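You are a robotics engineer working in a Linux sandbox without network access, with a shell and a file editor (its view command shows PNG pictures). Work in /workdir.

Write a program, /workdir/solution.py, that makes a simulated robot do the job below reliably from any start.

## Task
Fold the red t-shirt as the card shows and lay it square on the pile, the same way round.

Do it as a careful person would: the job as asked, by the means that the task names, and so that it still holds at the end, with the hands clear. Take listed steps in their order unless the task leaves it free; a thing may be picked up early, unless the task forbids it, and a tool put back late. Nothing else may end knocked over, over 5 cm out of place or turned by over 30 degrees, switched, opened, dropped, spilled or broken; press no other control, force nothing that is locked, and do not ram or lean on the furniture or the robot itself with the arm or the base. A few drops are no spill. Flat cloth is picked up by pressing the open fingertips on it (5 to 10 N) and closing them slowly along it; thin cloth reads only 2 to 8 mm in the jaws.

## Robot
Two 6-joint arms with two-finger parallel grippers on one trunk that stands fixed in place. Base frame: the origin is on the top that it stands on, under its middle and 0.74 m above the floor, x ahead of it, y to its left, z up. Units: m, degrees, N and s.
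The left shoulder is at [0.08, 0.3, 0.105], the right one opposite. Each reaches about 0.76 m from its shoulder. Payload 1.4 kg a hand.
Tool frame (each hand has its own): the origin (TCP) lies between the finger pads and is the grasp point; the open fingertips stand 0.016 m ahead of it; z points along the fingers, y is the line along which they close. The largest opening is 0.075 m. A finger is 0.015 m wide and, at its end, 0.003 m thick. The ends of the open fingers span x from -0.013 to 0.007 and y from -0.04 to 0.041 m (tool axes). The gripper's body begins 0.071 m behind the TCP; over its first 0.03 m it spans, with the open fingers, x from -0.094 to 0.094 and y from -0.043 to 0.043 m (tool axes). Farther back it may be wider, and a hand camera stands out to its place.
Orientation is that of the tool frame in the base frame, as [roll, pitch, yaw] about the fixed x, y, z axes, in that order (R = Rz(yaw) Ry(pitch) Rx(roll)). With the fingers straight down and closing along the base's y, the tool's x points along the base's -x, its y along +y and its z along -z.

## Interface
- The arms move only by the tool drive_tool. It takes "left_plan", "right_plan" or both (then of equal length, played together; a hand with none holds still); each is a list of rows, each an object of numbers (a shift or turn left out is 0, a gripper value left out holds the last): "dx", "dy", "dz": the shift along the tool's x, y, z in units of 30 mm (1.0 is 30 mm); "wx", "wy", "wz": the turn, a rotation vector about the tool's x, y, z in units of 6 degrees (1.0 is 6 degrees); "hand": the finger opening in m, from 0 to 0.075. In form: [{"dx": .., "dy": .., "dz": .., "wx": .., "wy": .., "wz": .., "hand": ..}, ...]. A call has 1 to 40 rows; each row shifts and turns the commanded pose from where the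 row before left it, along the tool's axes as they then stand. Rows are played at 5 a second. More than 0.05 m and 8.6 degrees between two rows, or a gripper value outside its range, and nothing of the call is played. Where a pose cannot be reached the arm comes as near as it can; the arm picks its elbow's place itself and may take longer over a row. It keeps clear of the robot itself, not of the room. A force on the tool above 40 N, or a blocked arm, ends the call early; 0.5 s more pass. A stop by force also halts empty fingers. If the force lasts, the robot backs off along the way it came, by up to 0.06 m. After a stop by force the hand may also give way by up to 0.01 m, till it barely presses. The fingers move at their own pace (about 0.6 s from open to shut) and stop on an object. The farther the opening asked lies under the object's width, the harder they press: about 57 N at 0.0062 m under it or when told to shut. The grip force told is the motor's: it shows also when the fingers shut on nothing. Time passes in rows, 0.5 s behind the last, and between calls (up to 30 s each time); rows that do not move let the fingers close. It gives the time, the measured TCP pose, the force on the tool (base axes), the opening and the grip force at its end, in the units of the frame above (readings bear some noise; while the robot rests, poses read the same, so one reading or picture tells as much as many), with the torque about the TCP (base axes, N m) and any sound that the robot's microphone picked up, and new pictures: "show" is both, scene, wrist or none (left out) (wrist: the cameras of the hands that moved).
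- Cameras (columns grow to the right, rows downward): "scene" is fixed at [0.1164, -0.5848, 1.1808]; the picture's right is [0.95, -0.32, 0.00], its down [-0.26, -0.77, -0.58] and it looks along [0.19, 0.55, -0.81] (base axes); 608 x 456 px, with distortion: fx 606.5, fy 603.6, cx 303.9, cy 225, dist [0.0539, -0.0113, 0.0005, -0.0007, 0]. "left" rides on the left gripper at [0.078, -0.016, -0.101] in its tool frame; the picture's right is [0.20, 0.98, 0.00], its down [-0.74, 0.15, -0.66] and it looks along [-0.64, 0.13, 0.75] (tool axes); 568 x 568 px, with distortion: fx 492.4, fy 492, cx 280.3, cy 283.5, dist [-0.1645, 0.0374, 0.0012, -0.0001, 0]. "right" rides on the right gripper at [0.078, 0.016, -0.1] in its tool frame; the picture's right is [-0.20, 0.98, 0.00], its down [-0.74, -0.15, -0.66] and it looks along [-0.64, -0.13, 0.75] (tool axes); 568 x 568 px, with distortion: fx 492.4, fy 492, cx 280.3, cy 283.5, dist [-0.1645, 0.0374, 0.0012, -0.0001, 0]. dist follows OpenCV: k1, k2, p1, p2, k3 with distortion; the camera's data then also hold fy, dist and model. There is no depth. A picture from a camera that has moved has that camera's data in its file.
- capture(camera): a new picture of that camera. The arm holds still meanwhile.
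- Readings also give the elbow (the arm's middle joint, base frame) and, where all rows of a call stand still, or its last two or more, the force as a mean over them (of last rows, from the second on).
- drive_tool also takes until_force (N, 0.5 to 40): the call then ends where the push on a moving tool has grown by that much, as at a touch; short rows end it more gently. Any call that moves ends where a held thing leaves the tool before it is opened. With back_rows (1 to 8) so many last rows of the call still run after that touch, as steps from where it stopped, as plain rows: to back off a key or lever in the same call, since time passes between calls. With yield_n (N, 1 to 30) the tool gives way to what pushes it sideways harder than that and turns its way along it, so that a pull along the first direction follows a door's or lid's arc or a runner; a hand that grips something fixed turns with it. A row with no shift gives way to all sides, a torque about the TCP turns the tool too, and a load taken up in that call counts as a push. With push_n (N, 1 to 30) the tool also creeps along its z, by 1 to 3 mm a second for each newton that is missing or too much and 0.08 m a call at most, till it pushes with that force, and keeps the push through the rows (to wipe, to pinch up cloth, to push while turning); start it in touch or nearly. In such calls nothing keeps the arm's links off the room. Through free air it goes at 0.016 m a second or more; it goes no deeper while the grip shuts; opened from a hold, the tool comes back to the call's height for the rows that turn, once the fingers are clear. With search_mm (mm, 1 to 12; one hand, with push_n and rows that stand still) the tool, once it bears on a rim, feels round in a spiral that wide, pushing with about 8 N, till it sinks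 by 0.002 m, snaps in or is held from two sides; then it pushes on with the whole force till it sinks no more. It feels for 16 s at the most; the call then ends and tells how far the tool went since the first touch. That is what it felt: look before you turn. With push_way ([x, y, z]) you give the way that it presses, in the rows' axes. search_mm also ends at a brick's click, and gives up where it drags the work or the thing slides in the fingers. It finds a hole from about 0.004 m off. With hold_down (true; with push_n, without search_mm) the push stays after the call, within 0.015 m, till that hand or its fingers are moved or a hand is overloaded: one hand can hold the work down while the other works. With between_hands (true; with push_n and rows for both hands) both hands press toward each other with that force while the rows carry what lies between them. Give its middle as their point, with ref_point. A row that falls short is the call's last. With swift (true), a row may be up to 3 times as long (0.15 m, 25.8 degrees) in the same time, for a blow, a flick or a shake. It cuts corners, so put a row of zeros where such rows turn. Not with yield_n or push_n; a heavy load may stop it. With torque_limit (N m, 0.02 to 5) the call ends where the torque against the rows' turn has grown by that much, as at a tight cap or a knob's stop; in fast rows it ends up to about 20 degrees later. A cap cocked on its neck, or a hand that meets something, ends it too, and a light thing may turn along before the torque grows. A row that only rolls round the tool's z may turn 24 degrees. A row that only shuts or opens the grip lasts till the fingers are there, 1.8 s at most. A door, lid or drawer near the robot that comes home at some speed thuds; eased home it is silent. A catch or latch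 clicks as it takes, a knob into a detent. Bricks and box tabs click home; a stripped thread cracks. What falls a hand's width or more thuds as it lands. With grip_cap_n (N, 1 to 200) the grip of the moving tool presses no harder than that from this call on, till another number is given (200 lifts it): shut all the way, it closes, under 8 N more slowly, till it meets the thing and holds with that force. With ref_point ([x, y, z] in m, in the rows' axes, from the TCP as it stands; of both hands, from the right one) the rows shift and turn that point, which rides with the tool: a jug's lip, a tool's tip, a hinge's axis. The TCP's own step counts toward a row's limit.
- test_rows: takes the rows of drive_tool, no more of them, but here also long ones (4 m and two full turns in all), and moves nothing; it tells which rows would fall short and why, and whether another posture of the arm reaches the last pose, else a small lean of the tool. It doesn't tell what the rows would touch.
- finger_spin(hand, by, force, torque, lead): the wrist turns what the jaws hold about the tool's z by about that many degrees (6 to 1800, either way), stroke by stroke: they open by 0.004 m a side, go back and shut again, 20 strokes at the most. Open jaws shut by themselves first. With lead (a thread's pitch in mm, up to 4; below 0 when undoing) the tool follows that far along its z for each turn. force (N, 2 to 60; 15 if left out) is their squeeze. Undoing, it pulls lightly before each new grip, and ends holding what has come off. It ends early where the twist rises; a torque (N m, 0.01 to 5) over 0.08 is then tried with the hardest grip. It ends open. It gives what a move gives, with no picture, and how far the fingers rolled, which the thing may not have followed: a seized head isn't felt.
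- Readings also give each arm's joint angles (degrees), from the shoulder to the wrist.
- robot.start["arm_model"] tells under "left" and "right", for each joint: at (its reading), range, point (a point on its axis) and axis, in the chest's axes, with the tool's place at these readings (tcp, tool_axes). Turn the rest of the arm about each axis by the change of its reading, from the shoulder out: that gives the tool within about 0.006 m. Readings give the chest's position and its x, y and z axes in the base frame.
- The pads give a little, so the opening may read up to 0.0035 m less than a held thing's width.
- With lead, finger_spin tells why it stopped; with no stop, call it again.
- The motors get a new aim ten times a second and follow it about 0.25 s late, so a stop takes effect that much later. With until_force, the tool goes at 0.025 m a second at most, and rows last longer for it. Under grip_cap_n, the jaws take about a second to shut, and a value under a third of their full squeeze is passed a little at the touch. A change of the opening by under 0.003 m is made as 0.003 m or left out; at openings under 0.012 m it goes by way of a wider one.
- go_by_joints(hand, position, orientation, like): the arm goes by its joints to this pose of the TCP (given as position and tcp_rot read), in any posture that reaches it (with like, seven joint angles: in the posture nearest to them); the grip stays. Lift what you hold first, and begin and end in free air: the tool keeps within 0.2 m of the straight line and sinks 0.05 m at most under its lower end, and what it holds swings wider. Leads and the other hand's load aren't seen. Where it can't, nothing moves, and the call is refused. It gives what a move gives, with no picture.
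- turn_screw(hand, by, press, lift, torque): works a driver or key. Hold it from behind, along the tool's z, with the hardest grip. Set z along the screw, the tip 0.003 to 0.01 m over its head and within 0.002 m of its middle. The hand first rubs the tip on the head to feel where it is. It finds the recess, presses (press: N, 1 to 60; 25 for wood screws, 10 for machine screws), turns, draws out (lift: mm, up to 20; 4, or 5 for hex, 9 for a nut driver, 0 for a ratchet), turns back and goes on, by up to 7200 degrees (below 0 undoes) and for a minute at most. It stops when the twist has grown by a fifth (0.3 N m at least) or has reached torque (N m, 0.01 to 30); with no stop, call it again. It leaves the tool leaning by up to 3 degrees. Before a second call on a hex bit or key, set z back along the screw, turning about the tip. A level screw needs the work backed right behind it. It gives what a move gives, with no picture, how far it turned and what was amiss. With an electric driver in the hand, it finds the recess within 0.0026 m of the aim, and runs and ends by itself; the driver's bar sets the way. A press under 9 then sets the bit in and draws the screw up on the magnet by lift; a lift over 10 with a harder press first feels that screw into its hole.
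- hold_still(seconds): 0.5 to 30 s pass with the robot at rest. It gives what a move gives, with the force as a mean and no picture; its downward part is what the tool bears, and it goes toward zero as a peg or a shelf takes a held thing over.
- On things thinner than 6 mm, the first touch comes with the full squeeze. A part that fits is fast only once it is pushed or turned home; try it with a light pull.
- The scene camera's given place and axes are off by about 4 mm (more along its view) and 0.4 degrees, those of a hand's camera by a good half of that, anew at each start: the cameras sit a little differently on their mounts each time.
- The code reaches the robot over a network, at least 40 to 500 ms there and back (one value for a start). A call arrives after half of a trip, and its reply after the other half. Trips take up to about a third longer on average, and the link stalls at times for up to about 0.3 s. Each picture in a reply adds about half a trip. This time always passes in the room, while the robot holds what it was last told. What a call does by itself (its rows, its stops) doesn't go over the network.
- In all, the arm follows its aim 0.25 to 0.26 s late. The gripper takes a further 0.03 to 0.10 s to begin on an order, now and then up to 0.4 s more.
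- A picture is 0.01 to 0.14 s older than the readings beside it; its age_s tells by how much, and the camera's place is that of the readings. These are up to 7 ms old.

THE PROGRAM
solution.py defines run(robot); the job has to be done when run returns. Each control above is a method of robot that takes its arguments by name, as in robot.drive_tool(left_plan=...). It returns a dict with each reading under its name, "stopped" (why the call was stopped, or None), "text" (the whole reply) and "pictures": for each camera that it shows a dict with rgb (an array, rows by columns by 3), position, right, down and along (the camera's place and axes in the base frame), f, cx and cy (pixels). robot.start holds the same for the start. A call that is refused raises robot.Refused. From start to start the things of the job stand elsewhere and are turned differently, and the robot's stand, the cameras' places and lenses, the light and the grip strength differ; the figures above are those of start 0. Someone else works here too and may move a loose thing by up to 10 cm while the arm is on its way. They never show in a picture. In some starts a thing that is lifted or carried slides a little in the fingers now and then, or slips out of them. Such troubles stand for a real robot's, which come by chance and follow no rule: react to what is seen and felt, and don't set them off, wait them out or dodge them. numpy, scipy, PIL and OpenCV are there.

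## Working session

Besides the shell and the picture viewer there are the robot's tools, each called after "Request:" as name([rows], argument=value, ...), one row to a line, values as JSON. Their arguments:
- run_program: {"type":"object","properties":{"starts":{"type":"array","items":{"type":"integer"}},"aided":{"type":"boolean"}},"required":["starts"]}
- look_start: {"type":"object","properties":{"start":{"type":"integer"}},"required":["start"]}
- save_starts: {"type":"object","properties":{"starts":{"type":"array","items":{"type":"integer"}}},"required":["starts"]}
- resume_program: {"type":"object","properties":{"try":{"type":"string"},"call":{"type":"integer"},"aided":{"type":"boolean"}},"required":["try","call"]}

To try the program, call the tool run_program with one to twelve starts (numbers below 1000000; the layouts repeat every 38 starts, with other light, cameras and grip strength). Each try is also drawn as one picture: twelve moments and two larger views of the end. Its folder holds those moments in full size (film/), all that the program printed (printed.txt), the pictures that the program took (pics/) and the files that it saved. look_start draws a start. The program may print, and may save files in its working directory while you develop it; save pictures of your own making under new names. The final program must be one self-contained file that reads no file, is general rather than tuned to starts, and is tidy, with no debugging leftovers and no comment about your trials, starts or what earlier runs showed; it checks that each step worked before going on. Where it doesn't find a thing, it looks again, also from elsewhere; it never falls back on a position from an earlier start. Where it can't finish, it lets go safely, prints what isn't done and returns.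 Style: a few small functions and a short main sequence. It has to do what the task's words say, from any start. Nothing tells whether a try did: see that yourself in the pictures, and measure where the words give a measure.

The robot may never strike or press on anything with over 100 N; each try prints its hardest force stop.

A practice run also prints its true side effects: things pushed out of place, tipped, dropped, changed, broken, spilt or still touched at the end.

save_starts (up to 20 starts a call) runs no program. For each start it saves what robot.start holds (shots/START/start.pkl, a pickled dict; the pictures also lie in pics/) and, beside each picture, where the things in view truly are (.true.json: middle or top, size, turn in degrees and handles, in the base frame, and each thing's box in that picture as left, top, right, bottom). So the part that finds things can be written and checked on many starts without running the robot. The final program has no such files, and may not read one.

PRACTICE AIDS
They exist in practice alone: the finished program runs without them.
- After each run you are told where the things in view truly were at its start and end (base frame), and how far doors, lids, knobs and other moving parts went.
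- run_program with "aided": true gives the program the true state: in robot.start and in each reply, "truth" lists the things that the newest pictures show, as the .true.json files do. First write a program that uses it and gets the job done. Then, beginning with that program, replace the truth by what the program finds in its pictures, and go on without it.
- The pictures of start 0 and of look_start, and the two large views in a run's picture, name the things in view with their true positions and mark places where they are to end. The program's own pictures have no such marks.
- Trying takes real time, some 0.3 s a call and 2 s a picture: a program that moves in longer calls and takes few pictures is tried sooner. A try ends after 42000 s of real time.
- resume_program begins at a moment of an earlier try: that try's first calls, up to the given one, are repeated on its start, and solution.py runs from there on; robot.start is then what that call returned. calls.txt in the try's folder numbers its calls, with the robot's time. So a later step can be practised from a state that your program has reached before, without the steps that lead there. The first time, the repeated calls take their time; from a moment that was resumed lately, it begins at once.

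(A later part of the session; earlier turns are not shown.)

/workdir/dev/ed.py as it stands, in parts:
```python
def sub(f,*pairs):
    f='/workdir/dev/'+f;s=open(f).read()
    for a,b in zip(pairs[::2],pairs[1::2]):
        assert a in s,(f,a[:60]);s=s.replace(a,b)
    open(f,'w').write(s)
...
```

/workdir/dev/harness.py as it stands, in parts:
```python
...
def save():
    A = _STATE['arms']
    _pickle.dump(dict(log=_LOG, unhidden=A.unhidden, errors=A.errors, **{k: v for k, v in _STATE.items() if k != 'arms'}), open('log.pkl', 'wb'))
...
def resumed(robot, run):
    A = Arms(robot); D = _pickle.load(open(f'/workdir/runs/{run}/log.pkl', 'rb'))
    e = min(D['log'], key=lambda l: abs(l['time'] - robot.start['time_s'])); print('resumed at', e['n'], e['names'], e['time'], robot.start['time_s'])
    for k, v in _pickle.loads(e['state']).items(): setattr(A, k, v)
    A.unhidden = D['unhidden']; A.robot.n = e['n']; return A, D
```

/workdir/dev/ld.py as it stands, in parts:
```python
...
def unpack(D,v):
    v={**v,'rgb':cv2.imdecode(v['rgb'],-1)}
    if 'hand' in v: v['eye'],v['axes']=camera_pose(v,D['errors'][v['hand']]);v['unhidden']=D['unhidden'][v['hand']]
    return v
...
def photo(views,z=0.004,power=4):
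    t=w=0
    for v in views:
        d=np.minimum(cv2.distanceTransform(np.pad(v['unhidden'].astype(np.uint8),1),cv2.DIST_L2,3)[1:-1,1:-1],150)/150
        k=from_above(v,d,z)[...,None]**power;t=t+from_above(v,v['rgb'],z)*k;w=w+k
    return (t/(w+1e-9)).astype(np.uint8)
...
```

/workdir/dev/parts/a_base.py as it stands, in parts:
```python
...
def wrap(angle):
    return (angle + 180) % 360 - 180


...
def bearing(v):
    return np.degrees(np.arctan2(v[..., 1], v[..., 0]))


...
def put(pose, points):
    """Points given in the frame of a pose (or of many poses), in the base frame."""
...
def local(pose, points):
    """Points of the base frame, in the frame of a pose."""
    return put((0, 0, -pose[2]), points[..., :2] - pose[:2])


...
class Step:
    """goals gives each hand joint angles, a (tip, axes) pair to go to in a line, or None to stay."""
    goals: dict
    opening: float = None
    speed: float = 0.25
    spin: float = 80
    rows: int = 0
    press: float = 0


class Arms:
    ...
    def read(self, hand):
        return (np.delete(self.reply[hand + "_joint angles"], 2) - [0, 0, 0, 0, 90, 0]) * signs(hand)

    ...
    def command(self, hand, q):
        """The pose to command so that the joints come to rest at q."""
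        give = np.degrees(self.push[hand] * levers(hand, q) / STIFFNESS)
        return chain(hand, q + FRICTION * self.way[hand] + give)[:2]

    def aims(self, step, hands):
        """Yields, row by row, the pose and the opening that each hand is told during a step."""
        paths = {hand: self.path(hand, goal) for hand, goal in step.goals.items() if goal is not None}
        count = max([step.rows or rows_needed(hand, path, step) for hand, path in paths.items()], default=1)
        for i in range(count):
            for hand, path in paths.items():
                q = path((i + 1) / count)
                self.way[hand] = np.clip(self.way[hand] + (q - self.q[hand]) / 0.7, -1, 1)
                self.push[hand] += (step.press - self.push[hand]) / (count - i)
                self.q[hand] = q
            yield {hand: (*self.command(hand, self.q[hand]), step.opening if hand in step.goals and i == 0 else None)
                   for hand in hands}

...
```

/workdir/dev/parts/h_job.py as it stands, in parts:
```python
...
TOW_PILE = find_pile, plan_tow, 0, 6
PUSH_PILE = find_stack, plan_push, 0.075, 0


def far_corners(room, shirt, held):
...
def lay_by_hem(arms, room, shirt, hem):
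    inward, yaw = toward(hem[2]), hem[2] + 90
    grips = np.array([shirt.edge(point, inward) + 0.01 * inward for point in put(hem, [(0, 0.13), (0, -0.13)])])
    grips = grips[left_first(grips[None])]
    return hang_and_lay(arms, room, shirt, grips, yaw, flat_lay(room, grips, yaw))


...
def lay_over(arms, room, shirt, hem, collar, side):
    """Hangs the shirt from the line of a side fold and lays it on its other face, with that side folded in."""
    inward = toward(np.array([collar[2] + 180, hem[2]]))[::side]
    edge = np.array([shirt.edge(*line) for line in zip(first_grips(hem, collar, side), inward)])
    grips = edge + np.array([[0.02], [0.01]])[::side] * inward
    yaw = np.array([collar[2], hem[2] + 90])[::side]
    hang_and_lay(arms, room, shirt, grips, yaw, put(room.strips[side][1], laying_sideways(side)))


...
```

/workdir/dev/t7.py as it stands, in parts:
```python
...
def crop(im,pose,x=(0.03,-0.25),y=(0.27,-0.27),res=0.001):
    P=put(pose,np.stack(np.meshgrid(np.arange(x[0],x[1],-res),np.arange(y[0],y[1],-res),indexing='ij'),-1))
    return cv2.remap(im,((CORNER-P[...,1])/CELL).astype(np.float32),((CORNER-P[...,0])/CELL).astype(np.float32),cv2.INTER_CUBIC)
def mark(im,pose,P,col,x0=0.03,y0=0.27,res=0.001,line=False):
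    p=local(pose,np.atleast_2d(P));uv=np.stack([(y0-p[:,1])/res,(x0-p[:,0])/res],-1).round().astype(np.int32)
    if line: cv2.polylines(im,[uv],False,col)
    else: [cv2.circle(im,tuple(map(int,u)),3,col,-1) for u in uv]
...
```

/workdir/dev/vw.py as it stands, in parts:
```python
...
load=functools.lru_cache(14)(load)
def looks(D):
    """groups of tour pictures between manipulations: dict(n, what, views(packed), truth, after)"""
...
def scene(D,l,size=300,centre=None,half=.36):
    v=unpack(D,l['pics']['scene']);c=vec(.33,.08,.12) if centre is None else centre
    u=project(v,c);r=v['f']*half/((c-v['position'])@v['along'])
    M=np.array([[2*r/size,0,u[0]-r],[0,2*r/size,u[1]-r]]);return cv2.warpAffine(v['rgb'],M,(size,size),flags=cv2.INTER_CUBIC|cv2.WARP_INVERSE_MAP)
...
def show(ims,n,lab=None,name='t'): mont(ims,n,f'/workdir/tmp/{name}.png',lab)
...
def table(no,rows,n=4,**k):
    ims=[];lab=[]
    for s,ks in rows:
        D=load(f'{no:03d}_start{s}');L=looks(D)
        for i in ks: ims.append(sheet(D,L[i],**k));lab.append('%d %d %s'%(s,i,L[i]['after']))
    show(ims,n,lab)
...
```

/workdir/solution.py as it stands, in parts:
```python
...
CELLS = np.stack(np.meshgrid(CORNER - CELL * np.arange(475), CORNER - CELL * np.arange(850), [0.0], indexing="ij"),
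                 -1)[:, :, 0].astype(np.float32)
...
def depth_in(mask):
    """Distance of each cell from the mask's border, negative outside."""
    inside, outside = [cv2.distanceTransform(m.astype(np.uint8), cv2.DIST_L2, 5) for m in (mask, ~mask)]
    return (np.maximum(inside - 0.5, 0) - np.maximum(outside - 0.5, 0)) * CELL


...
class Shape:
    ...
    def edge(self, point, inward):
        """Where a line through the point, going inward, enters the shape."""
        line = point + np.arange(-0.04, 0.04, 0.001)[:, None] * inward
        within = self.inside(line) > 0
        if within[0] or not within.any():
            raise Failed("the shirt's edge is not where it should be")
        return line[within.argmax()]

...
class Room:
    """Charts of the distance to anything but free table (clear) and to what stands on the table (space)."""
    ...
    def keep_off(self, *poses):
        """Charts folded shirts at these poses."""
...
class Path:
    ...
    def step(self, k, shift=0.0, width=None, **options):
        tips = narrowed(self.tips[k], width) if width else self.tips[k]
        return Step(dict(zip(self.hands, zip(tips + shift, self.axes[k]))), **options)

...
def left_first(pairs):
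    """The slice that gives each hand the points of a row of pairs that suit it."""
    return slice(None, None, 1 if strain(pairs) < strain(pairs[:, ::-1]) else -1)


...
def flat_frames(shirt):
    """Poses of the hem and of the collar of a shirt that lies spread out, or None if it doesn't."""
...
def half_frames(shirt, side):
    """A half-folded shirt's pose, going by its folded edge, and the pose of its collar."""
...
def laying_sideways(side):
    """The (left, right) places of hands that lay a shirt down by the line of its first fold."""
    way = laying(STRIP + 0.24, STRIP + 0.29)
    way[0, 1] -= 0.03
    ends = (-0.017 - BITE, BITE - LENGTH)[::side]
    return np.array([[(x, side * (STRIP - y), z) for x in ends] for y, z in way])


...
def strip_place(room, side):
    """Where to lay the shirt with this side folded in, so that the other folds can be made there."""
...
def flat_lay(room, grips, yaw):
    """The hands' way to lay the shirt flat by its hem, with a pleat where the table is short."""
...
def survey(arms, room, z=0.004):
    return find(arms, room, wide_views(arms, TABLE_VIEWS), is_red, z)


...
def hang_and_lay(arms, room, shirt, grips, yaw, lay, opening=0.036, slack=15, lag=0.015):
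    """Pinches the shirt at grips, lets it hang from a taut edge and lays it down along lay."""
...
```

```bash
cd /workdir/dev; for f in harness.py x_log.py x_full.py x_end.py vw.py ed.py t11.py t12.py; do echo "## $f"; cat $f; done; ls /workdir /workdir/runs | head -80
```

```text
## harness.py


# ==== development harness (not part of the final program) ====
import os as _os, pickle as _pickle, sys as _sys, time as _time, traceback as _tb
_KNOWN = {h + '_' + k for h in HANDS for k in ('position', 'tcp_rot', 'contact_force', 'mean force', 'ft_torque', 'opening', 'grasp_force', 'joint angles', 'elbow')} | {'time_s', 'chest position', 'chest axes'}
_LOG = []; _FILE = [None]; _STATE = {}
def note(*a):
    if _FILE[0] is None: _FILE[0] = open('notes.txt', 'w')
    print(*[np.round(x, 3).tolist() if isinstance(x, (np.ndarray, float, np.floating)) else x for x in a], file=_FILE[0], flush=True)
def _pack(v): return {**v, 'rgb': cv2.imencode('.jpg', v['rgb'], [cv2.IMWRITE_JPEG_QUALITY, 93, cv2.IMWRITE_JPEG_SAMPLING_FACTOR, cv2.IMWRITE_JPEG_SAMPLING_FACTOR_444])[1], 'unhidden': None}
class Spy:
    def __init__(s, robot): s.r = robot; s.start = robot.start; s.Refused = robot.Refused; s.n = 0
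    def drive_tool(s, **k):
        f = _sys._getframe(2); names = []
        while f and len(names) < 4:
            if not f.f_code.co_name.startswith(('<', '_')) and f.f_code.co_name not in ('travel', 'tries', 'go', 'play') and f.f_code.co_name not in names: names.append(f.f_code.co_name)
            f = f.f_back
        if names[0] in _STATE.get('scene', ()) and names[:2] != ['park', 'tour']: k['show'] = 'both' if k['show'] == 'wrist' else 'scene'
        t = _time.time(); r = s.r.drive_tool(**k); s.n += 1; A = _STATE['arms']; A.reply = r
        hands = [h for h in HANDS if h + '_plan' in k]
        extra = [l[:220] for l in r['text'].split('\n') if l and l.split(':')[0].strip() not in _KNOWN and 'joints allow' not in l and 'so far' not in l]
        note('#%d' % s.n, '<'.join(names[:3]), 't=%.0f real=%.0f rows=%d%s' % (r['time_s'], _time.time() - t, len(k[hands[0] + '_plan']), 'S' * k['swift']),
             *['%s%s e%s F%s o%.4f' % (h[0], np.round(A.pose(h)[0] * 1e3).astype(int).tolist(), np.round((A.pose(h)[0] - posed(h, A.q[h], A.errors[h])[0]) * 1e3).astype(int).tolist(), np.round(r[h + '_contact_force']).astype(int).tolist(), r[h + '_opening']) for h in hands], *extra)
        if extra: print('#%d' % s.n, names[:2], *[e[:150] for e in extra])
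        _LOG.append(dict(n=s.n, names=names, time=r['time_s'], truth=r.get('truth'), pics={c: _pack(A.view(c) if c in HANDS else p) for c, p in r['pictures'].items()},
                         tips={h: A.pose(h) for h in HANDS}, state=_pickle.dumps({a: getattr(A, a) for a in ('q', 'sent', 'way', 'push', 'errors')})))
        return r
    def go_by_joints(s, **k):
        r = s.r.go_by_joints(**k); s.n += 1; note('#%d anchor' % s.n, k['hand']); return r
_init = Arms.__init__
def _spied(s, robot): _STATE['arms'] = s; _init(s, Spy(robot))
Arms.__init__ = _spied
def save():
    A = _STATE['arms']
    _pickle.dump(dict(log=_LOG, unhidden=A.unhidden, errors=A.errors, **{k: v for k, v in _STATE.items() if k != 'arms'}), open('log.pkl', 'wb'))
def start_no(): return int(_os.getcwd().split('start')[-1].split('_')[0])
def resumed(robot, run):
    A = Arms(robot); D = _pickle.load(open(f'/workdir/runs/{run}/log.pkl', 'rb'))
    e = min(D['log'], key=lambda l: abs(l['time'] - robot.start['time_s'])); print('resumed at', e['n'], e['names'], e['time'], robot.start['time_s'])
    for k, v in _pickle.loads(e['state']).items(): setattr(A, k, v)
    A.unhidden = D['unhidden']; A.robot.n = e['n']; return A, D
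## x_log.py
def _who(k=2):
    f = _sys._getframe(k)
    while f.f_code.co_name.startswith(('<', '_')): f = f.f_back
    return f.f_code.co_name
def _watch(owner, name, tell):
    inner = owner[name] if isinstance(owner, dict) else getattr(owner, name)
    def _outer(*a, **k):
        try: r = inner(*a, **k)
        except Failed as e:
            note('   ', name + '<' + _who(), 'FAILED', str(e)); raise
        note('   ', name + '<' + _who(), *tell(r, *a, **k)); return r
    owner.__setitem__(name, _outer) if isinstance(owner, dict) else setattr(owner, name, _outer)
_G = globals()
_watch(Shape, 'fit', lambda r, *a, **k: r)
_watch(Shape, 'strayed', lambda r, *a: [r])
_watch(_G, 'tighten', lambda r, *a: [r])
_watch(_G, 'packet_frame', lambda r, *a: r)
_watch(_G, 'shows_print', lambda r, s: [r, int(s.holes.sum())])
_watch(_G, 'strip_place', lambda r, *a: r)
_watch(_G, 'flip_places', lambda r, *a: r)
_watch(_G, 'pile_frame', lambda r, *a: [r])
_watch(_G, 'half_frames', lambda r, s, side: ['side', side, 'off', -side * local(r[0], r[1])[1]])
_press_on = press_on
def press_on(arms, shirt, path, *a):
    note('    path', _who(), np.round(path.cost).astype(int).tolist(), 'spins', [int(s[0]) for s in path.spins], 'cpu %.0f rss %d' % (_time.process_time(), __import__('resource').getrusage(0).ru_maxrss // 1024))
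    _STATE.setdefault('paths', []).append(dict(n=arms.robot.n, tips=path.tips, hands=path.hands, rim=shirt.rim)); save()
    return _press_on(arms, shirt, path, *a)
_Room = Room.__init__
def _room(s, *a): _Room(s, *a); _STATE['room'] = dict(free=s.free, fixed=s.fixed.astype(np.float32), middle=s.middle)
Room.__init__ = _room
_run = run
## x_full.py
ATTEMPTS = 1
def run(robot):
    _STATE['scene'] = ('carry', 'pinch', 'park', 'slide')
    try: _run(robot)
    except Exception: _tb.print_exc(limit=-3, file=_sys.stdout)
    finally: save()
## x_end.py
def _tr(arms,t=''):
    T={x['name'].split()[-2]:x for x in arms.reply.get('truth') or []};o=[t]
    if 'blue' in T: b=T['blue'];g=_STATE['b']=np.r_[b['centre'][:2],wrap(b['yaw']+90)];o+=['pile',np.round(g*[1e3,1e3,1]).astype(int).tolist()]
    if 'red' in T:
        r=T['red'];g=_STATE['b'];o+=['red',np.round(local(g,np.array(r['corners']))[:,:2]*1e3).astype(int).tolist(),'top',r['top_z'],'z',r['centre'][2],'own',np.round(np.c_[local(g,np.array(r['own_corners']+[r['neck']]))[:,:2],np.array(r['own_corners']+[r['neck']])[:,2]]*1e3).astype(int).tolist()]
    print(*o)
def _peek(arms,t):
    arms.reply={**arms.reply,'truth':arms.robot.r.capture(camera='scene').get('truth')};arms.robot.n+=1;_tr(arms,t)
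def _setup(robot,run_):
    arms,D=resumed(robot,run_);room=arms.room=Room.__new__(Room);room.__dict__.update(D['room']);_STATE['room']=D['room'];_STATE['scene']=('carry','pinch','park','slide','let_go')
    return arms,room
def run(robot):
    try:
        arms,room=_setup(robot,'023_start96')
        home=np.array([.558,.541,162.]);_STATE['b']=home
        room.free=depth_in(depth_in(room.free|(np.abs(local(home,CELLS)[...,:2])<(.135,.115)).all(-1))>-.02)>.02;_STATE['room']=dict(_STATE['room'],free=room.free)
        room.pile=home;room.keep_off(home)
        shirt,packet,size=find_packet(arms,room,np.array([.34,.28,60.]))
        spot,dock=np.array([.25,0,-15.]),np.array([.38,.2,162.])
        spot=bring(arms,room,SLIDE_PACKET,packet,spot,(.02,10))[1];_peek(arms,'packet moved')
        room.keep_off(spot);pile=bring(arms,room,TOW_PILE,home,dock,(.035,180))[1];_peek(arms,'docked %s'%pile.round(3))
        room.keep_off(pile);turn_over(arms,room,*find_packet(arms,room,spot),put(pile,FLIP_LAY));_peek(arms,'flipped')
        for _ in range(2):
            shirt,pose,size=find_stack(arms,room,pile)
            cells=put(pose,np.stack(np.meshgrid(np.arange(-.12,.12,.001),np.arange(-.1,.1,.001)),-1));H,Q=relief(shirt.views,cells,PILE_TOP+np.arange(0,.06,.002))
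            H=np.where((Q>.2)&(shirt.inside(cells)>.012),H-PILE_TOP,0);print('relief',np.percentile(H[H>0],[10,50,90,99]).round(3));H=cv2.GaussianBlur(H,(0,0),3)
            for k in range(4):
                i=np.unravel_index(H.argmax(),H.shape)
                if H[i]<.03: break
                p=cells[i];print('pat',local(pose,p).round(3),H[i].round(3));H[norm(cells-p)<.04]=0
                path=plan_either(room,np.array([p+(PILE_TOP+.012)*UP,p+(PILE_TOP+.0125)*UP]),np.array([pose[2]+90]*2),0,0)
                press_on(arms,shirt,path,.03,0);arms.go(path.step(0,speed=.15));arms.park()
            _peek(arms,'patted')
        room.keep_off();bring(arms,room,PUSH_PILE,pile,home,(.025,20));_peek(arms,'home')
    except Exception: _tb.print_exc(limit=-3, file=_sys.stdout)
    finally: save()
## vw.py
from ld import *
from util import project
from t7 import crop,mark
import functools
load=functools.lru_cache(14)(load)
def looks(D):
    """groups of tour pictures between manipulations: dict(n, what, views(packed), truth, after)"""
    out=[];last='start'
    for l in D['log']:
        if l['names'][0]=='tour':
            if 'calibrate' in l['names'] or 'find_pile' in l['names']: continue
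            if not out or out[-1]['closed']: out.append(dict(n=l['n'],after=last,views=[],closed=False,truth=None))
            out[-1]['views']+=[v for c,v in l['pics'].items() if c in HANDS]
            for t in l['truth'] or []:
                if t.get('name','').startswith('red'): out[-1]['truth']=t
        elif 'tour' not in l['names']:
            if out: out[-1]['closed']=True
            for k in ('lay_by_corners','lay_by_hem','lay_over','fold_second_side','fold_hem','slide','turn_packet_over','draw_onto_pile','smooth','comb'):
                if k in l['names']: last=k.replace('lay_by_','').replace('fold_','')
    return out
def top(D,L,z=.004,box_=(.62,.0,.48,-.3),scale=.8,paths=True):
    V=[unpack(D,v) for v in L['views']];P=[p for p in D.get('paths',[]) if p['n']>=L['n']][:1]
    return paint(photo(V,z),[P[0]['tips'][1:-2,i] for i in range(len(P[0]['hands']))] if P and paths else [],P[0]['tips'][1] if P and paths else [],crop=box_,scale=scale)
def scene(D,l,size=300,centre=None,half=.36):
    v=unpack(D,l['pics']['scene']);c=vec(.33,.08,.12) if centre is None else centre
    u=project(v,c);r=v['f']*half/((c-v['position'])@v['along'])
    M=np.array([[2*r/size,0,u[0]-r],[0,2*r/size,u[1]-r]]);return cv2.warpAffine(v['rgb'],M,(size,size),flags=cv2.INTER_CUBIC|cv2.WARP_INVERSE_MAP)
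def runs(no): return sorted([p.split('/')[-1] for p in glob.glob(f'/workdir/runs/{no:03d}_start*')],key=lambda s:int(s.split('start')[1]))
def show(ims,n,lab=None,name='t'): mont(ims,n,f'/workdir/tmp/{name}.png',lab)
def sheet(D,L,box_=(.55,.0,.42,-.28),scale=.85,z=.004,truth=True):
    V=[unpack(D,v) for v in L['views']];t=L['truth'];K=np.array(t['own_corners']+[t['neck']]) if t and truth else [];P=[p for p in D.get('paths',[]) if p['n']>=L['n']][:1]
    return paint(photo(V,z),[put(np.r_[g[:2],0],box(.012,.012)) for g in (P[0]['tips'][1] if P else [])],dots=K,crop=box_,scale=scale)
def table(no,rows,n=4,**k):
    ims=[];lab=[]
    for s,ks in rows:
        D=load(f'{no:03d}_start{s}');L=looks(D)
        for i in ks: ims.append(sheet(D,L[i],**k));lab.append('%d %d %s'%(s,i,L[i]['after']))
    show(ims,n,lab)
def near(D,L,half=.17,z=.012,ang=None,res=.001):
    V=[unpack(D,v) for v in L['views']];t=L['truth'];K=np.array(t['own_corners']+[t['neck']]);c=np.array(t['centre']);g=np.r_[c[:2],bearing(K[4]-c) if ang is None else ang]
    z=z+(.042 if c[2]>.04 else 0);im=crop(photo(V,z),g,(half,-half),(half*.88,-half*.88),res);m=lambda P,c,**k:mark(im,g,P,c,half,half*.88,res,**k)
    m(K[:2],(0,255,0));m(K[2:4],(0,0,255));m(K[4],(255,0,255));C=np.array(t['corners']);m(np.r_[C,C[:1]],(255,255,255),line=True)
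    for p in [p for p in D.get('paths',[]) if p['n']>=L['n']][:1]: m(p['tips'][1],(255,255,0))
    s=sorted([norm(C[1]-C[0]),norm(C[2]-C[1])]);cv2.putText(im,'%dx%d h%d'%(s[1]*1e3,s[0]*1e3,t['top_z']*1e3),(4,im.shape[0]-6),0,.55,(0,0,0),2);return im
def room_of(D,n):
    r=Room.__new__(Room);r.__dict__.update(D['room']);b=troom.LY[n%38]['folded blue t-shirt'];r.pile=np.r_[b["centre"][:2],wrap(b["yaw"]+90)];r.free=depth_in(depth_in(r.free|(np.abs(local(r.pile,CELLS)[...,:2])<(.135,.115)).all(-1))>-.02)>.02;r.keep_off(r.pile);return r
## ed.py
def sub(f,*pairs):
    f='/workdir/dev/'+f;s=open(f).read()
    for a,b in zip(pairs[::2],pairs[1::2]):
        assert a in s,(f,a[:60]);s=s.replace(a,b)
    open(f,'w').write(s)
def between(f,a,b,new):
    f='/workdir/dev/'+f;s=open(f).read();i=s.index(a);j=s.index(b,i) if b else len(s);open(f,'w').write(s[:i]+new+s[j:])
## t11.py
from vw import *
ims=[];lab=[]
for a in sys.argv[2:]:
    s,i,side=map(int,a.split(','));D=load(f'{int(sys.argv[1]):03d}_start{s}');L=looks(D)[i];V=[unpack(D,v) for v in L['views']];S=Shape(V,is_red,.004,.1);t=L['truth'];K=np.array(t['own_corners']+[t['neck']])
    g,c=half_frames(S,side);y=(.12,-.27) if side>0 else (.27,-.12);im=crop(photo(V),g,(.03,-.47),y,.0013);m=lambda P,c,**k:mark(im,g,P,c,.03,y[0],.0013,**k)
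    m(put(g,sided(HALF_FOLDED,side)),(255,255,0),line=True);m(put(c,NECK),(0,255,255),line=True);m(K,(0,0,255))
    for p in [p for p in D['paths'] if p['n']>=L['n']][:1]: m(p['tips'][1],(0,255,0))
    for p in [p for p in D['paths'] if p['n']<L['n']][-1:]: m(p['tips'][-3],(255,255,255))
    ims.append(im[:,::side]);lab.append('%d/%d off %d true %d'%(s,i,-side*local(g,c)[1]*1e3,-side*local(g,K[4])[1]*1e3))
show(ims,4,lab)
## t12.py
from vw import *
ims=[];lab=[]
for a in sys.argv[2:]:
    s,i,side=map(int,a.split(','));D=load(f'{int(sys.argv[1]):03d}_start{s}');L=looks(D)[i];V=[unpack(D,v) for v in L['views']];S=Shape(V,is_red,.004,.1);t=L['truth'];K=np.array(t['own_corners']+[t['neck']])
    g,c=flat_frames(S);im=crop(photo(V),g,(.45,-.04),(.21,-.21),.0014);m=lambda P,c,**k:mark(im,g,P,c,.45,.21,.0014,**k)
    m(put(g,end_of(.17,BODY)),(255,255,0),line=True);m(put(c,NECK),(0,255,255),line=True);m(K,(0,0,255))
    for p in [p for p in D['paths'] if p['n']>=L['n']][:1]: m(p['tips'][1],(0,255,0))
    for p in [p for p in D['paths'] if p['n']<L['n']][-1:]: m(p['tips'][-3],(255,255,255))
    ims.append(im[:,::side]);lab.append('%d/%d L%d w%d'%(s,i,local(g,K[4])[0]*1e3,norm(K[0]-K[1])*1e3))
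show(ims,4,lab)
/workdir:
dev
pics
runs
shots
solution.py
start0
tmp

/workdir/runs:
002_start1
004_start3
005_start18
005_start3
005_start35
005_start7
006_start18
006_start3
007_start34
008_start0
008_start12
008_start15
008_start26
008_start28
008_start34
008_start4
008_start7
009_start11
009_start18
009_start3
009_start34
009_start41
009_start49
010_start34
011_start18
012_start11
012_start13
012_start16
012_start18
012_start26
012_start7
013_start0
013_start1
013_start10
013_start14
013_start2
013_start3
013_start4
013_start5
013_start6
013_start7
013_start8
013_start9
014_start11
014_start13
014_start15
014_start16
014_start17
014_start18
014_start21
014_start26
014_start3
014_start34
014_start7
014_start8
015_start18
016_start18
017_start18
018_start18
019_start18
020_start18
021_start18
022_start39
022_start42
022_start44
022_start47
022_start49
022_start50
022_start57
022_start58
```

```bash
cd /workdir/dev; cat > t17.py <<'E'
from vw import *
no=int(sys.argv[1]);rows=[(int(a.split(':')[0]),list(map(int,a.split(':')[1].split(',')))) for a in sys.argv[2:]]
table(no,rows,4)
E
python t17.py 23 79:2,3 87:2,3 107:3,4 110:3,4 83:2,3 96:2,3
```

```text
(no output)
```

View /workdir/tmp/t.png

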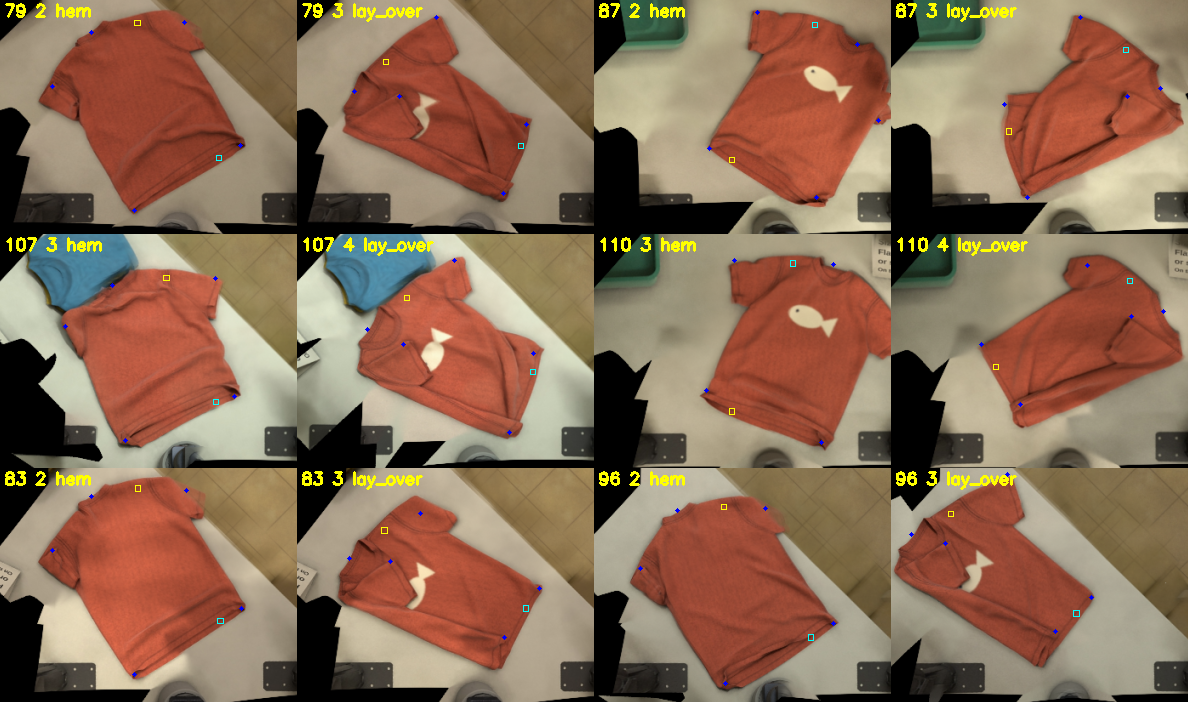

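```bash
cd /workdir/dev; cat > t18.py <<'E'
from vw import *
# scene pictures during the k-th use of a step
no=int(sys.argv[1]);step=sys.argv[2];ims=[];lab=[];n=0
for a in sys.argv[3:]:
    s,i=map(int,a.split(','));D=load(f'{no:03d}_start{s}');L=looks(D);n0=L[i]['n'];n1=L[i+1]['n'] if i+1<len(L) else 1e9
    P=[l for l in D['log'] if n0<=l['n']<n1 and 'scene' in l['pics'] and step in l['names']]
    for l in P:
        c=(l['tips']['left'][0]+l['tips']['right'][0])/2;c[2]*=.6
        ims.append(scene(D,l,330,centre=c,half=.3));lab.append('%d #%d %s'%(s,l['n'],l['names'][0]))
    n=max(n,len(P))
show(ims,n,lab)
E
python t18.py 23 lay_over 79,2 83,2 107,3 96,2
```

```text
(no output)
```

View /workdir/tmp/t.png

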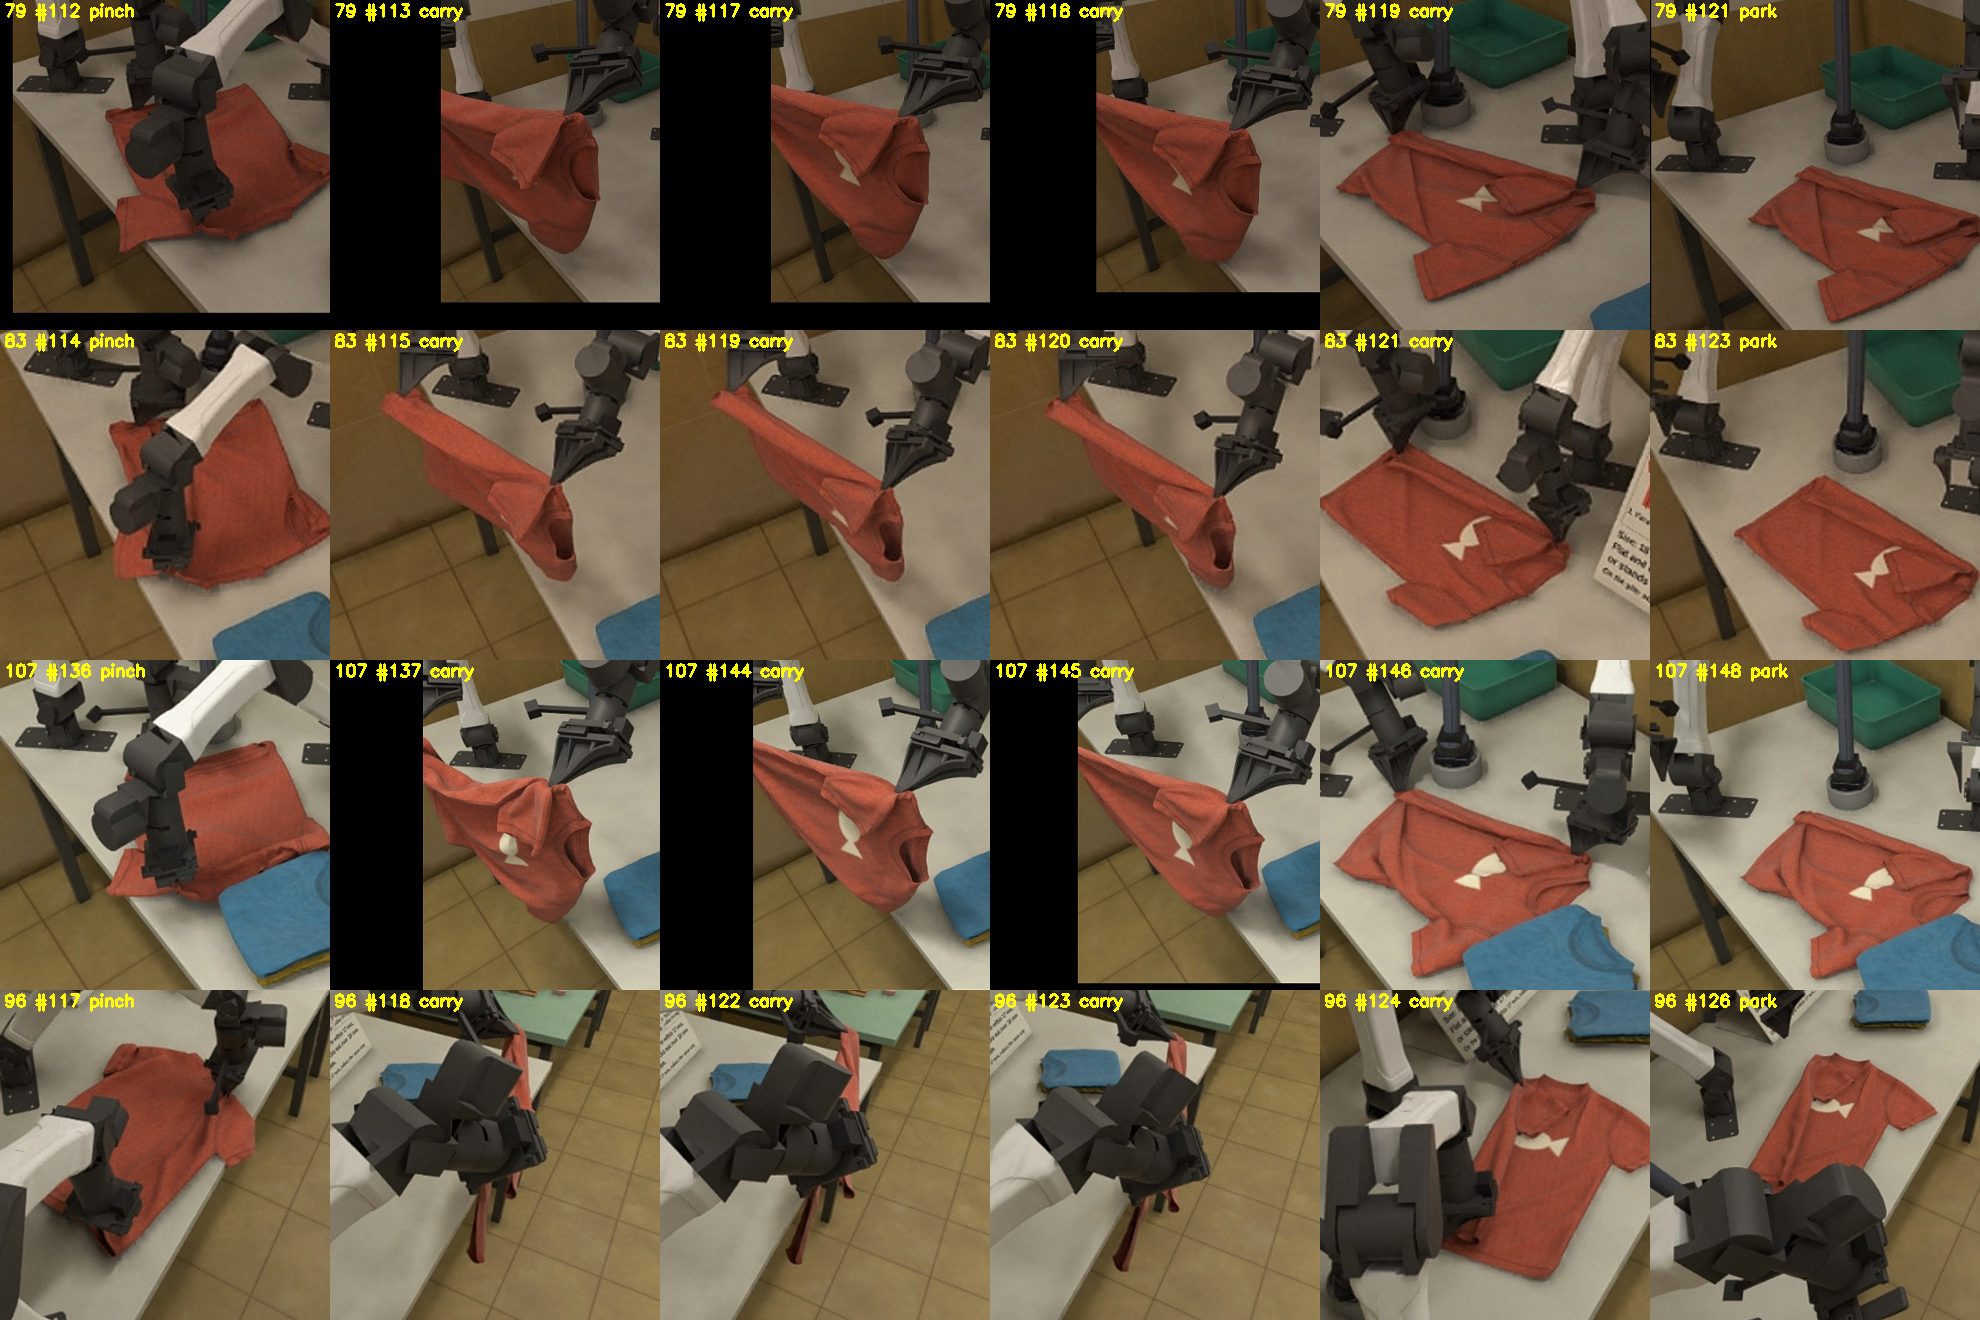

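```bash
cd /workdir/dev; cat > t19.py <<'E'
from vw import *
ims=[];lab=[]
for a in sys.argv[2:]:
    s,i=map(int,a.split(','));D=load(f'{int(sys.argv[1]):03d}_start{s}')
    for k in (i,i+1):
        L=looks(D)[k];V=[unpack(D,v) for v in L['views']];t=L['truth'];K=np.array(t['own_corners']+[t['neck']]);h=K[:2].mean(0);g=np.r_[h[:2],bearing(K[4]-h)]
        im=crop(photo(V),g,(.13,-.05),(.18,-.18),.0008);m=lambda P,c,**k:mark(im,g,P,c,.13,.18,.0008,**k);m(K,(0,0,255))
        if k==i:
            for p in [p for p in D['paths'] if p['n']>=L['n']][:1]: m(p['tips'][1],(0,255,0))
        else:
            for p in [p for p in D['paths'] if p['n']<L['n']][-1:]: m(p['tips'][-3],(255,255,255))
        ims.append(im);lab.append('%d/%d'%(s,k))
show(ims,4,lab)
E
python t19.py 23 79,2 87,2 107,3 110,3 83,2 96,2 94,4
```

```text
(no output)
```

View /workdir/tmp/t.png

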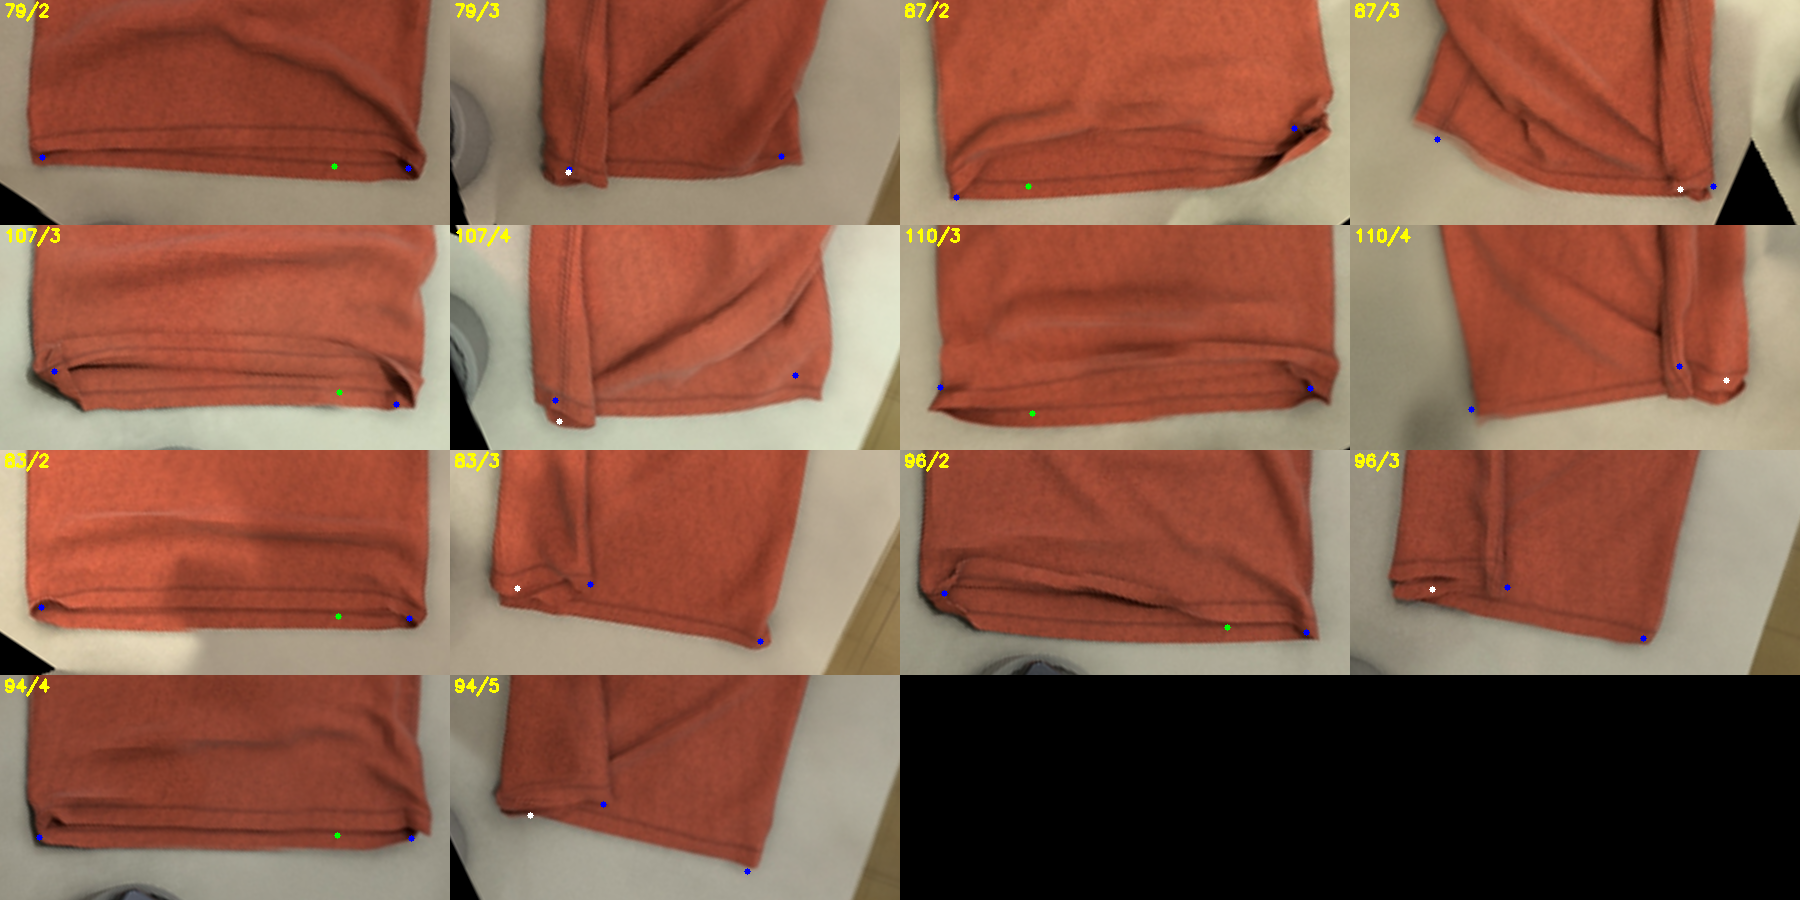

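```bash
cd /workdir/dev; cp -r parts old1/parts_030; python - <<'E'
from ed import *
sub('parts/a_base.py','''    """goals gives each hand joint angles, a (tip, axes) pair to go to in a line, or None to stay."""''',
'''    """goals gives each hand joint angles, a (tip, axes) pair to go to in a line, or None to stay.

    opening is one for all of these hands, or one for each.
    """''',
'''        for i in range(count):
            for hand, path in paths.items():''','''        openings = dict(zip(step.goals, np.broadcast_to(step.opening, len(step.goals))))
        for i in range(count):
            for hand, path in paths.items():''',
'''            yield {hand: (*self.command(hand, self.q[hand]), step.opening if hand in step.goals and i == 0 else None)
                   for hand in hands}''','''            yield {hand: (*self.command(hand, self.q[hand]), openings.pop(hand, None)) for hand in hands}''')
sub('parts/h_job.py','''    grips = np.array([shirt.edge(point, inward) + 0.01 * inward for point in put(hem, [(0, 0.13), (0, -0.13)])])
    grips = grips[left_first(grips[None])]
    return hang_and_lay(arms, room, shirt, grips, yaw, flat_lay(room, grips, yaw))''','''    grips = np.array([shirt.edge(point, inward) for point in put(hem, [(0, HEM_Y), (0, -HEM_Y)])])
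    grips = grips[left_first(grips[None])] + (HEM_OPEN / 2 - 0.008) * inward
    return hang_and_lay(arms, room, shirt, grips, yaw, flat_lay(room, grips, yaw), HEM_OPEN)''',
'''    grips = edge + np.array([[0.02], [0.01]])[::side] * inward''','''    grips = edge + np.array([[0.02], [OVER_OPEN / 2 - 0.008]])[::side] * inward''',
'''put(room.strips[side][1], laying_sideways(side)))''','''put(room.strips[side][1], laying_sideways(side)),
                 (0.036, OVER_OPEN)[::side])''',
'''PUSH_PILE = find_stack, plan_push, 0.075, 0
''','''PUSH_PILE = find_stack, plan_push, 0.075, 0
HEM_Y, HEM_OPEN, OVER_OPEN = 0.13, 0.036, 0.036
''')
sub('vw.py',"'turn_packet_over','draw_onto_pile','smooth','comb'","'turn_over','pat','take_off'")
E
cat > x_res.py <<'E'
def _setup(robot,run_):
    arms,D=resumed(robot,run_);room=arms.room=Room.__new__(Room);room.__dict__.update(D['room']);_STATE['scene']=('carry','pinch','park','slide')
    b=[t for l in D['log'] for t in l['truth'] or [] if t['name'].startswith('folded blue')][-1];home=np.r_[b['centre'][:2],wrap(b['yaw']+90)]
    room.free=depth_in(depth_in(room.free|(np.abs(local(home,CELLS)[...,:2])<(.135,.115)).all(-1))>-.02)>.02;_STATE['room']=dict(D['room'],free=room.free)
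    room.pile=home;room.keep_off(home);return arms,room
E
cat > x_half.py <<'E'
HEM_Y, HEM_OPEN, OVER_OPEN = 0.135, 0.07, 0.07
def run(robot):
    try:
        arms,room=_setup(robot,'023_start87');room.strips={side: strip_place(room, side) for side in (1, -1)}
        shirt=survey(arms,room);hem,collar=flat_frames(shirt);side=-1
        lay_over(arms,room,shirt,hem,collar,side);shirt=survey(arms,room);half_frames(shirt,side)
    except Exception: _tb.print_exc(limit=-3, file=_sys.stdout)
    finally: save()
E
cat parts/*.py harness.py x_log.py x_res.py x_half.py > ../solution.py; python -c "import ast;ast.parse(open('/workdir/solution.py').read())"; grep -n "lay_by_hem\|park<let_go\|park<hang" ../runs/023_start87/notes.txt | cut -c1-110 | head -20; sed -n 95,112p ../runs/023_start87/calls.txt | cut -c1-100; grep "^#9[5-9] \|^#10[0-9] " ../runs/023_start87/notes.txt | cut -c1-80
```

```text
91:#83 park<let_go<hang_and_lay t=174 real=3 rows=8S l[244, 295, 194] e[0, -3, 1] F[0, -2, -1] o0.0749 r[249, 
107:#96 pinch<hang_and_lay<lay_by_hem t=208 real=59 rows=3 l[391, 124, 21] e[2, -2, 1] F[4, -1, 1] o0.0023 r[4
108:#97 carry<hang_and_lay<lay_by_hem t=212 real=97 rows=15 l[556, -68, 472] e[1, -1, -6] F[-4, 5, -3] o0.0023
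109:#98 tighten<hang_and_lay<lay_by_hem t=213 real=18 rows=1 l[556, -67, 473] e[-1, -4, -5] F[-2, 0, 0] o0.002
110:#99 tighten<hang_and_lay<lay_by_hem t=214 real=23 rows=1 l[561, -64, 470] e[0, -7, -8] F[-1, -2, -1] o0.00
111:#100 tighten<hang_and_lay<lay_by_hem t=214 real=9 rows=1 l[564, -62, 464] e[-1, -12, -14] F[2, -4, 2] o0.0
113:#101 carry<hang_and_lay<lay_by_hem t=216 real=13 rows=2 l[557, -64, 475] e[-3, -4, -3] F[-3, 3, -5] o0.002
114:#102 carry<hang_and_lay<lay_by_hem t=217 real=19 rows=4 l[557, -64, 402] e[-2, -4, 0] F[-4, 2, -3] o0.0023
115:#103 carry<hang_and_lay<lay_by_hem t=223 real=84 rows=26 l[227, 128, 12] e[3, -6, 5] F[2, -2, 2] o0.0023 r
116:#104 let_go<hang_and_lay<lay_by_hem t=225 real=26 rows=5 l[205, 142, 107] e[-2, -2, 3] F[1, -1, 0] o0.0201
117:#105 park<let_go<hang_and_lay t=228 real=14 rows=8S l[242, 297, 194] e[-2, 0, 1] F[-1, -1, -2] o0.0749 r[2
143:#126 park<let_go<hang_and_lay t=270 real=2 rows=8S l[242, 293, 192] e[-2, -4, -2] F[0, -2, -3] o0.0749 r[2
172:#147 park<let_go<hang_and_lay t=312 real=2 rows=8S l[242, 295, 193] e[-2, -2, 0] F[2, 2, 1] o0.0749 r[248,
200:#168 park<let_go<hang_and_lay t=358 real=2 rows=8S l[242, 297, 192] e[-2, -1, -1] F[1, -2, -1] o0.0749 r[2
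226:#187 park<let_go<hang_and_lay t=407 real=2 rows=8S l[242, 297, 194] e[-2, 0, 0] F[0, -2, -3] o0.0749 r[251
254:#208 park<let_go<hang_and_lay t=456 real=2 rows=8S l[244, 296, 192] e[0, -1, -1] F[1, 1, 0] o0.0749 r[250,
280:#227 park<let_go<hang_and_lay t=505 real=2 rows=8S l[243, 295, 193] e[-1, -2, 0] F[0, -1, -1] o0.0749 r[25
308:#248 park<let_go<hang_and_lay t=554 real=2 rows=8S l[243, 294, 193] e[0, -3, 0] F[1, 0, 1] o0.0749 r[250, 
95 205.7 s drive_tool
96 207.9 s drive_tool
97 211.7 s drive_tool
98 212.6 s drive_tool
99 213.7 s drive_tool
100 214.5 s drive_tool
101 215.7 s drive_tool
102 217.2 s drive_tool
103 223.3 s drive_tool
104 225.2 s drive_tool
105 227.6 s drive_tool
106 230.3 s drive_tool
107 231.9 s drive_tool
108 233.4 s drive_tool
109 235.9 s drive_tool
110 238.6 s drive_tool
111 240.1 s drive_tool
112 241.7 s drive_tool
#95 press_on<pinch<hang_and_lay t=206 real=20 rows=5 l[391, 125, 7] e[2, -1, 7] 
#96 pinch<hang_and_lay<lay_by_hem t=208 real=59 rows=3 l[391, 124, 21] e[2, -2, 
#97 carry<hang_and_lay<lay_by_hem t=212 real=97 rows=15 l[556, -68, 472] e[1, -1
#98 tighten<hang_and_lay<lay_by_hem t=213 real=18 rows=1 l[556, -67, 473] e[-1, 
#99 tighten<hang_and_lay<lay_by_hem t=214 real=23 rows=1 l[561, -64, 470] e[0, -
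#100 tighten<hang_and_lay<lay_by_hem t=214 real=9 rows=1 l[564, -62, 464] e[-1, 
#101 carry<hang_and_lay<lay_by_hem t=216 real=13 rows=2 l[557, -64, 475] e[-3, -
#102 carry<hang_and_lay<lay_by_hem t=217 real=19 rows=4 l[557, -64, 402] e[-2, -
#103 carry<hang_and_lay<lay_by_hem t=223 real=84 rows=26 l[227, 128, 12] e[3, -6
#104 let_go<hang_and_lay<lay_by_hem t=225 real=26 rows=5 l[205, 142, 107] e[-2, 
#105 park<let_go<hang_and_lay t=228 real=14 rows=8S l[242, 297, 194] e[-2, 0, 1]
#106 tour<wide_views<survey t=230 real=2 rows=10S l[382, 253, 331] e[0, -2, -5] 
#107 tour<wide_views<survey t=232 real=2 rows=4 l[383, 116, 311] e[3, -2, -1] F[
#108 tour<wide_views<survey t=233 real=2 rows=4 l[257, 104, 334] e[-2, 0, 0] F[2
#109 park<tour<wide_views t=236 real=2 rows=8S l[241, 298, 194] e[-3, 1, 1] F[0,
```

Request:
resume_program(try="023_start87", call=105, aided=true)

```text
start 87: the program ran to its end; ended at 302 s after 29 calls; force stops 0; side effects: none; picture: runs/031_start87/film.png
truly, at the start (base frame, m): red t-shirt middle [0.224, -0.164, 0.028], its own corners (two of the hem, then the upper outer ends) [[0.159, -0.154, 0.002], [0.198, -0.237, 0.002], [0.232, -0.26, 0.001], [0.17, -0.088, 0.001]], the middle of its top edge [0.325, -0.172, 0.002], 20% lying open; wash basket middle [0.545, 0.37, 0.043], turned -88.0 degrees; folding card middle [0.471, -0.475, 0.133], turned -93.0 degrees; folded blue t-shirt middle [0.189, -0.544, 0.031], turned -115.0 degrees; folded yellow t-shirt middle [0.193, -0.55, 0.01], turned -118.0 degrees
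truly, at the end (base frame, m): red t-shirt middle [0.26, -0.024, 0.007], its own corners (two of the hem, then the upper outer ends) [[0.144, 0.145, 0.016], [0.233, 0.221, 0.002], [0.48, -0.003, 0.001], [0.325, -0.133, 0.005]], the middle of its top edge [0.332, -0.194, 0.002], 69% lying open; folded blue t-shirt middle [0.182, -0.546, 0.031], turned -117.0 degrees; folding card middle [0.415, -0.525, 0.133], turned -87.0 degrees; folded yellow t-shirt middle [0.186, -0.552, 0.01], turned -120.0 degrees; wash basket middle [0.545, 0.37, 0.043], turned -88.0 degrees
resumed at 105 ['park', 'let_go', 'hang_and_lay', 'lay_by_hem'] 227.6 227.6
```

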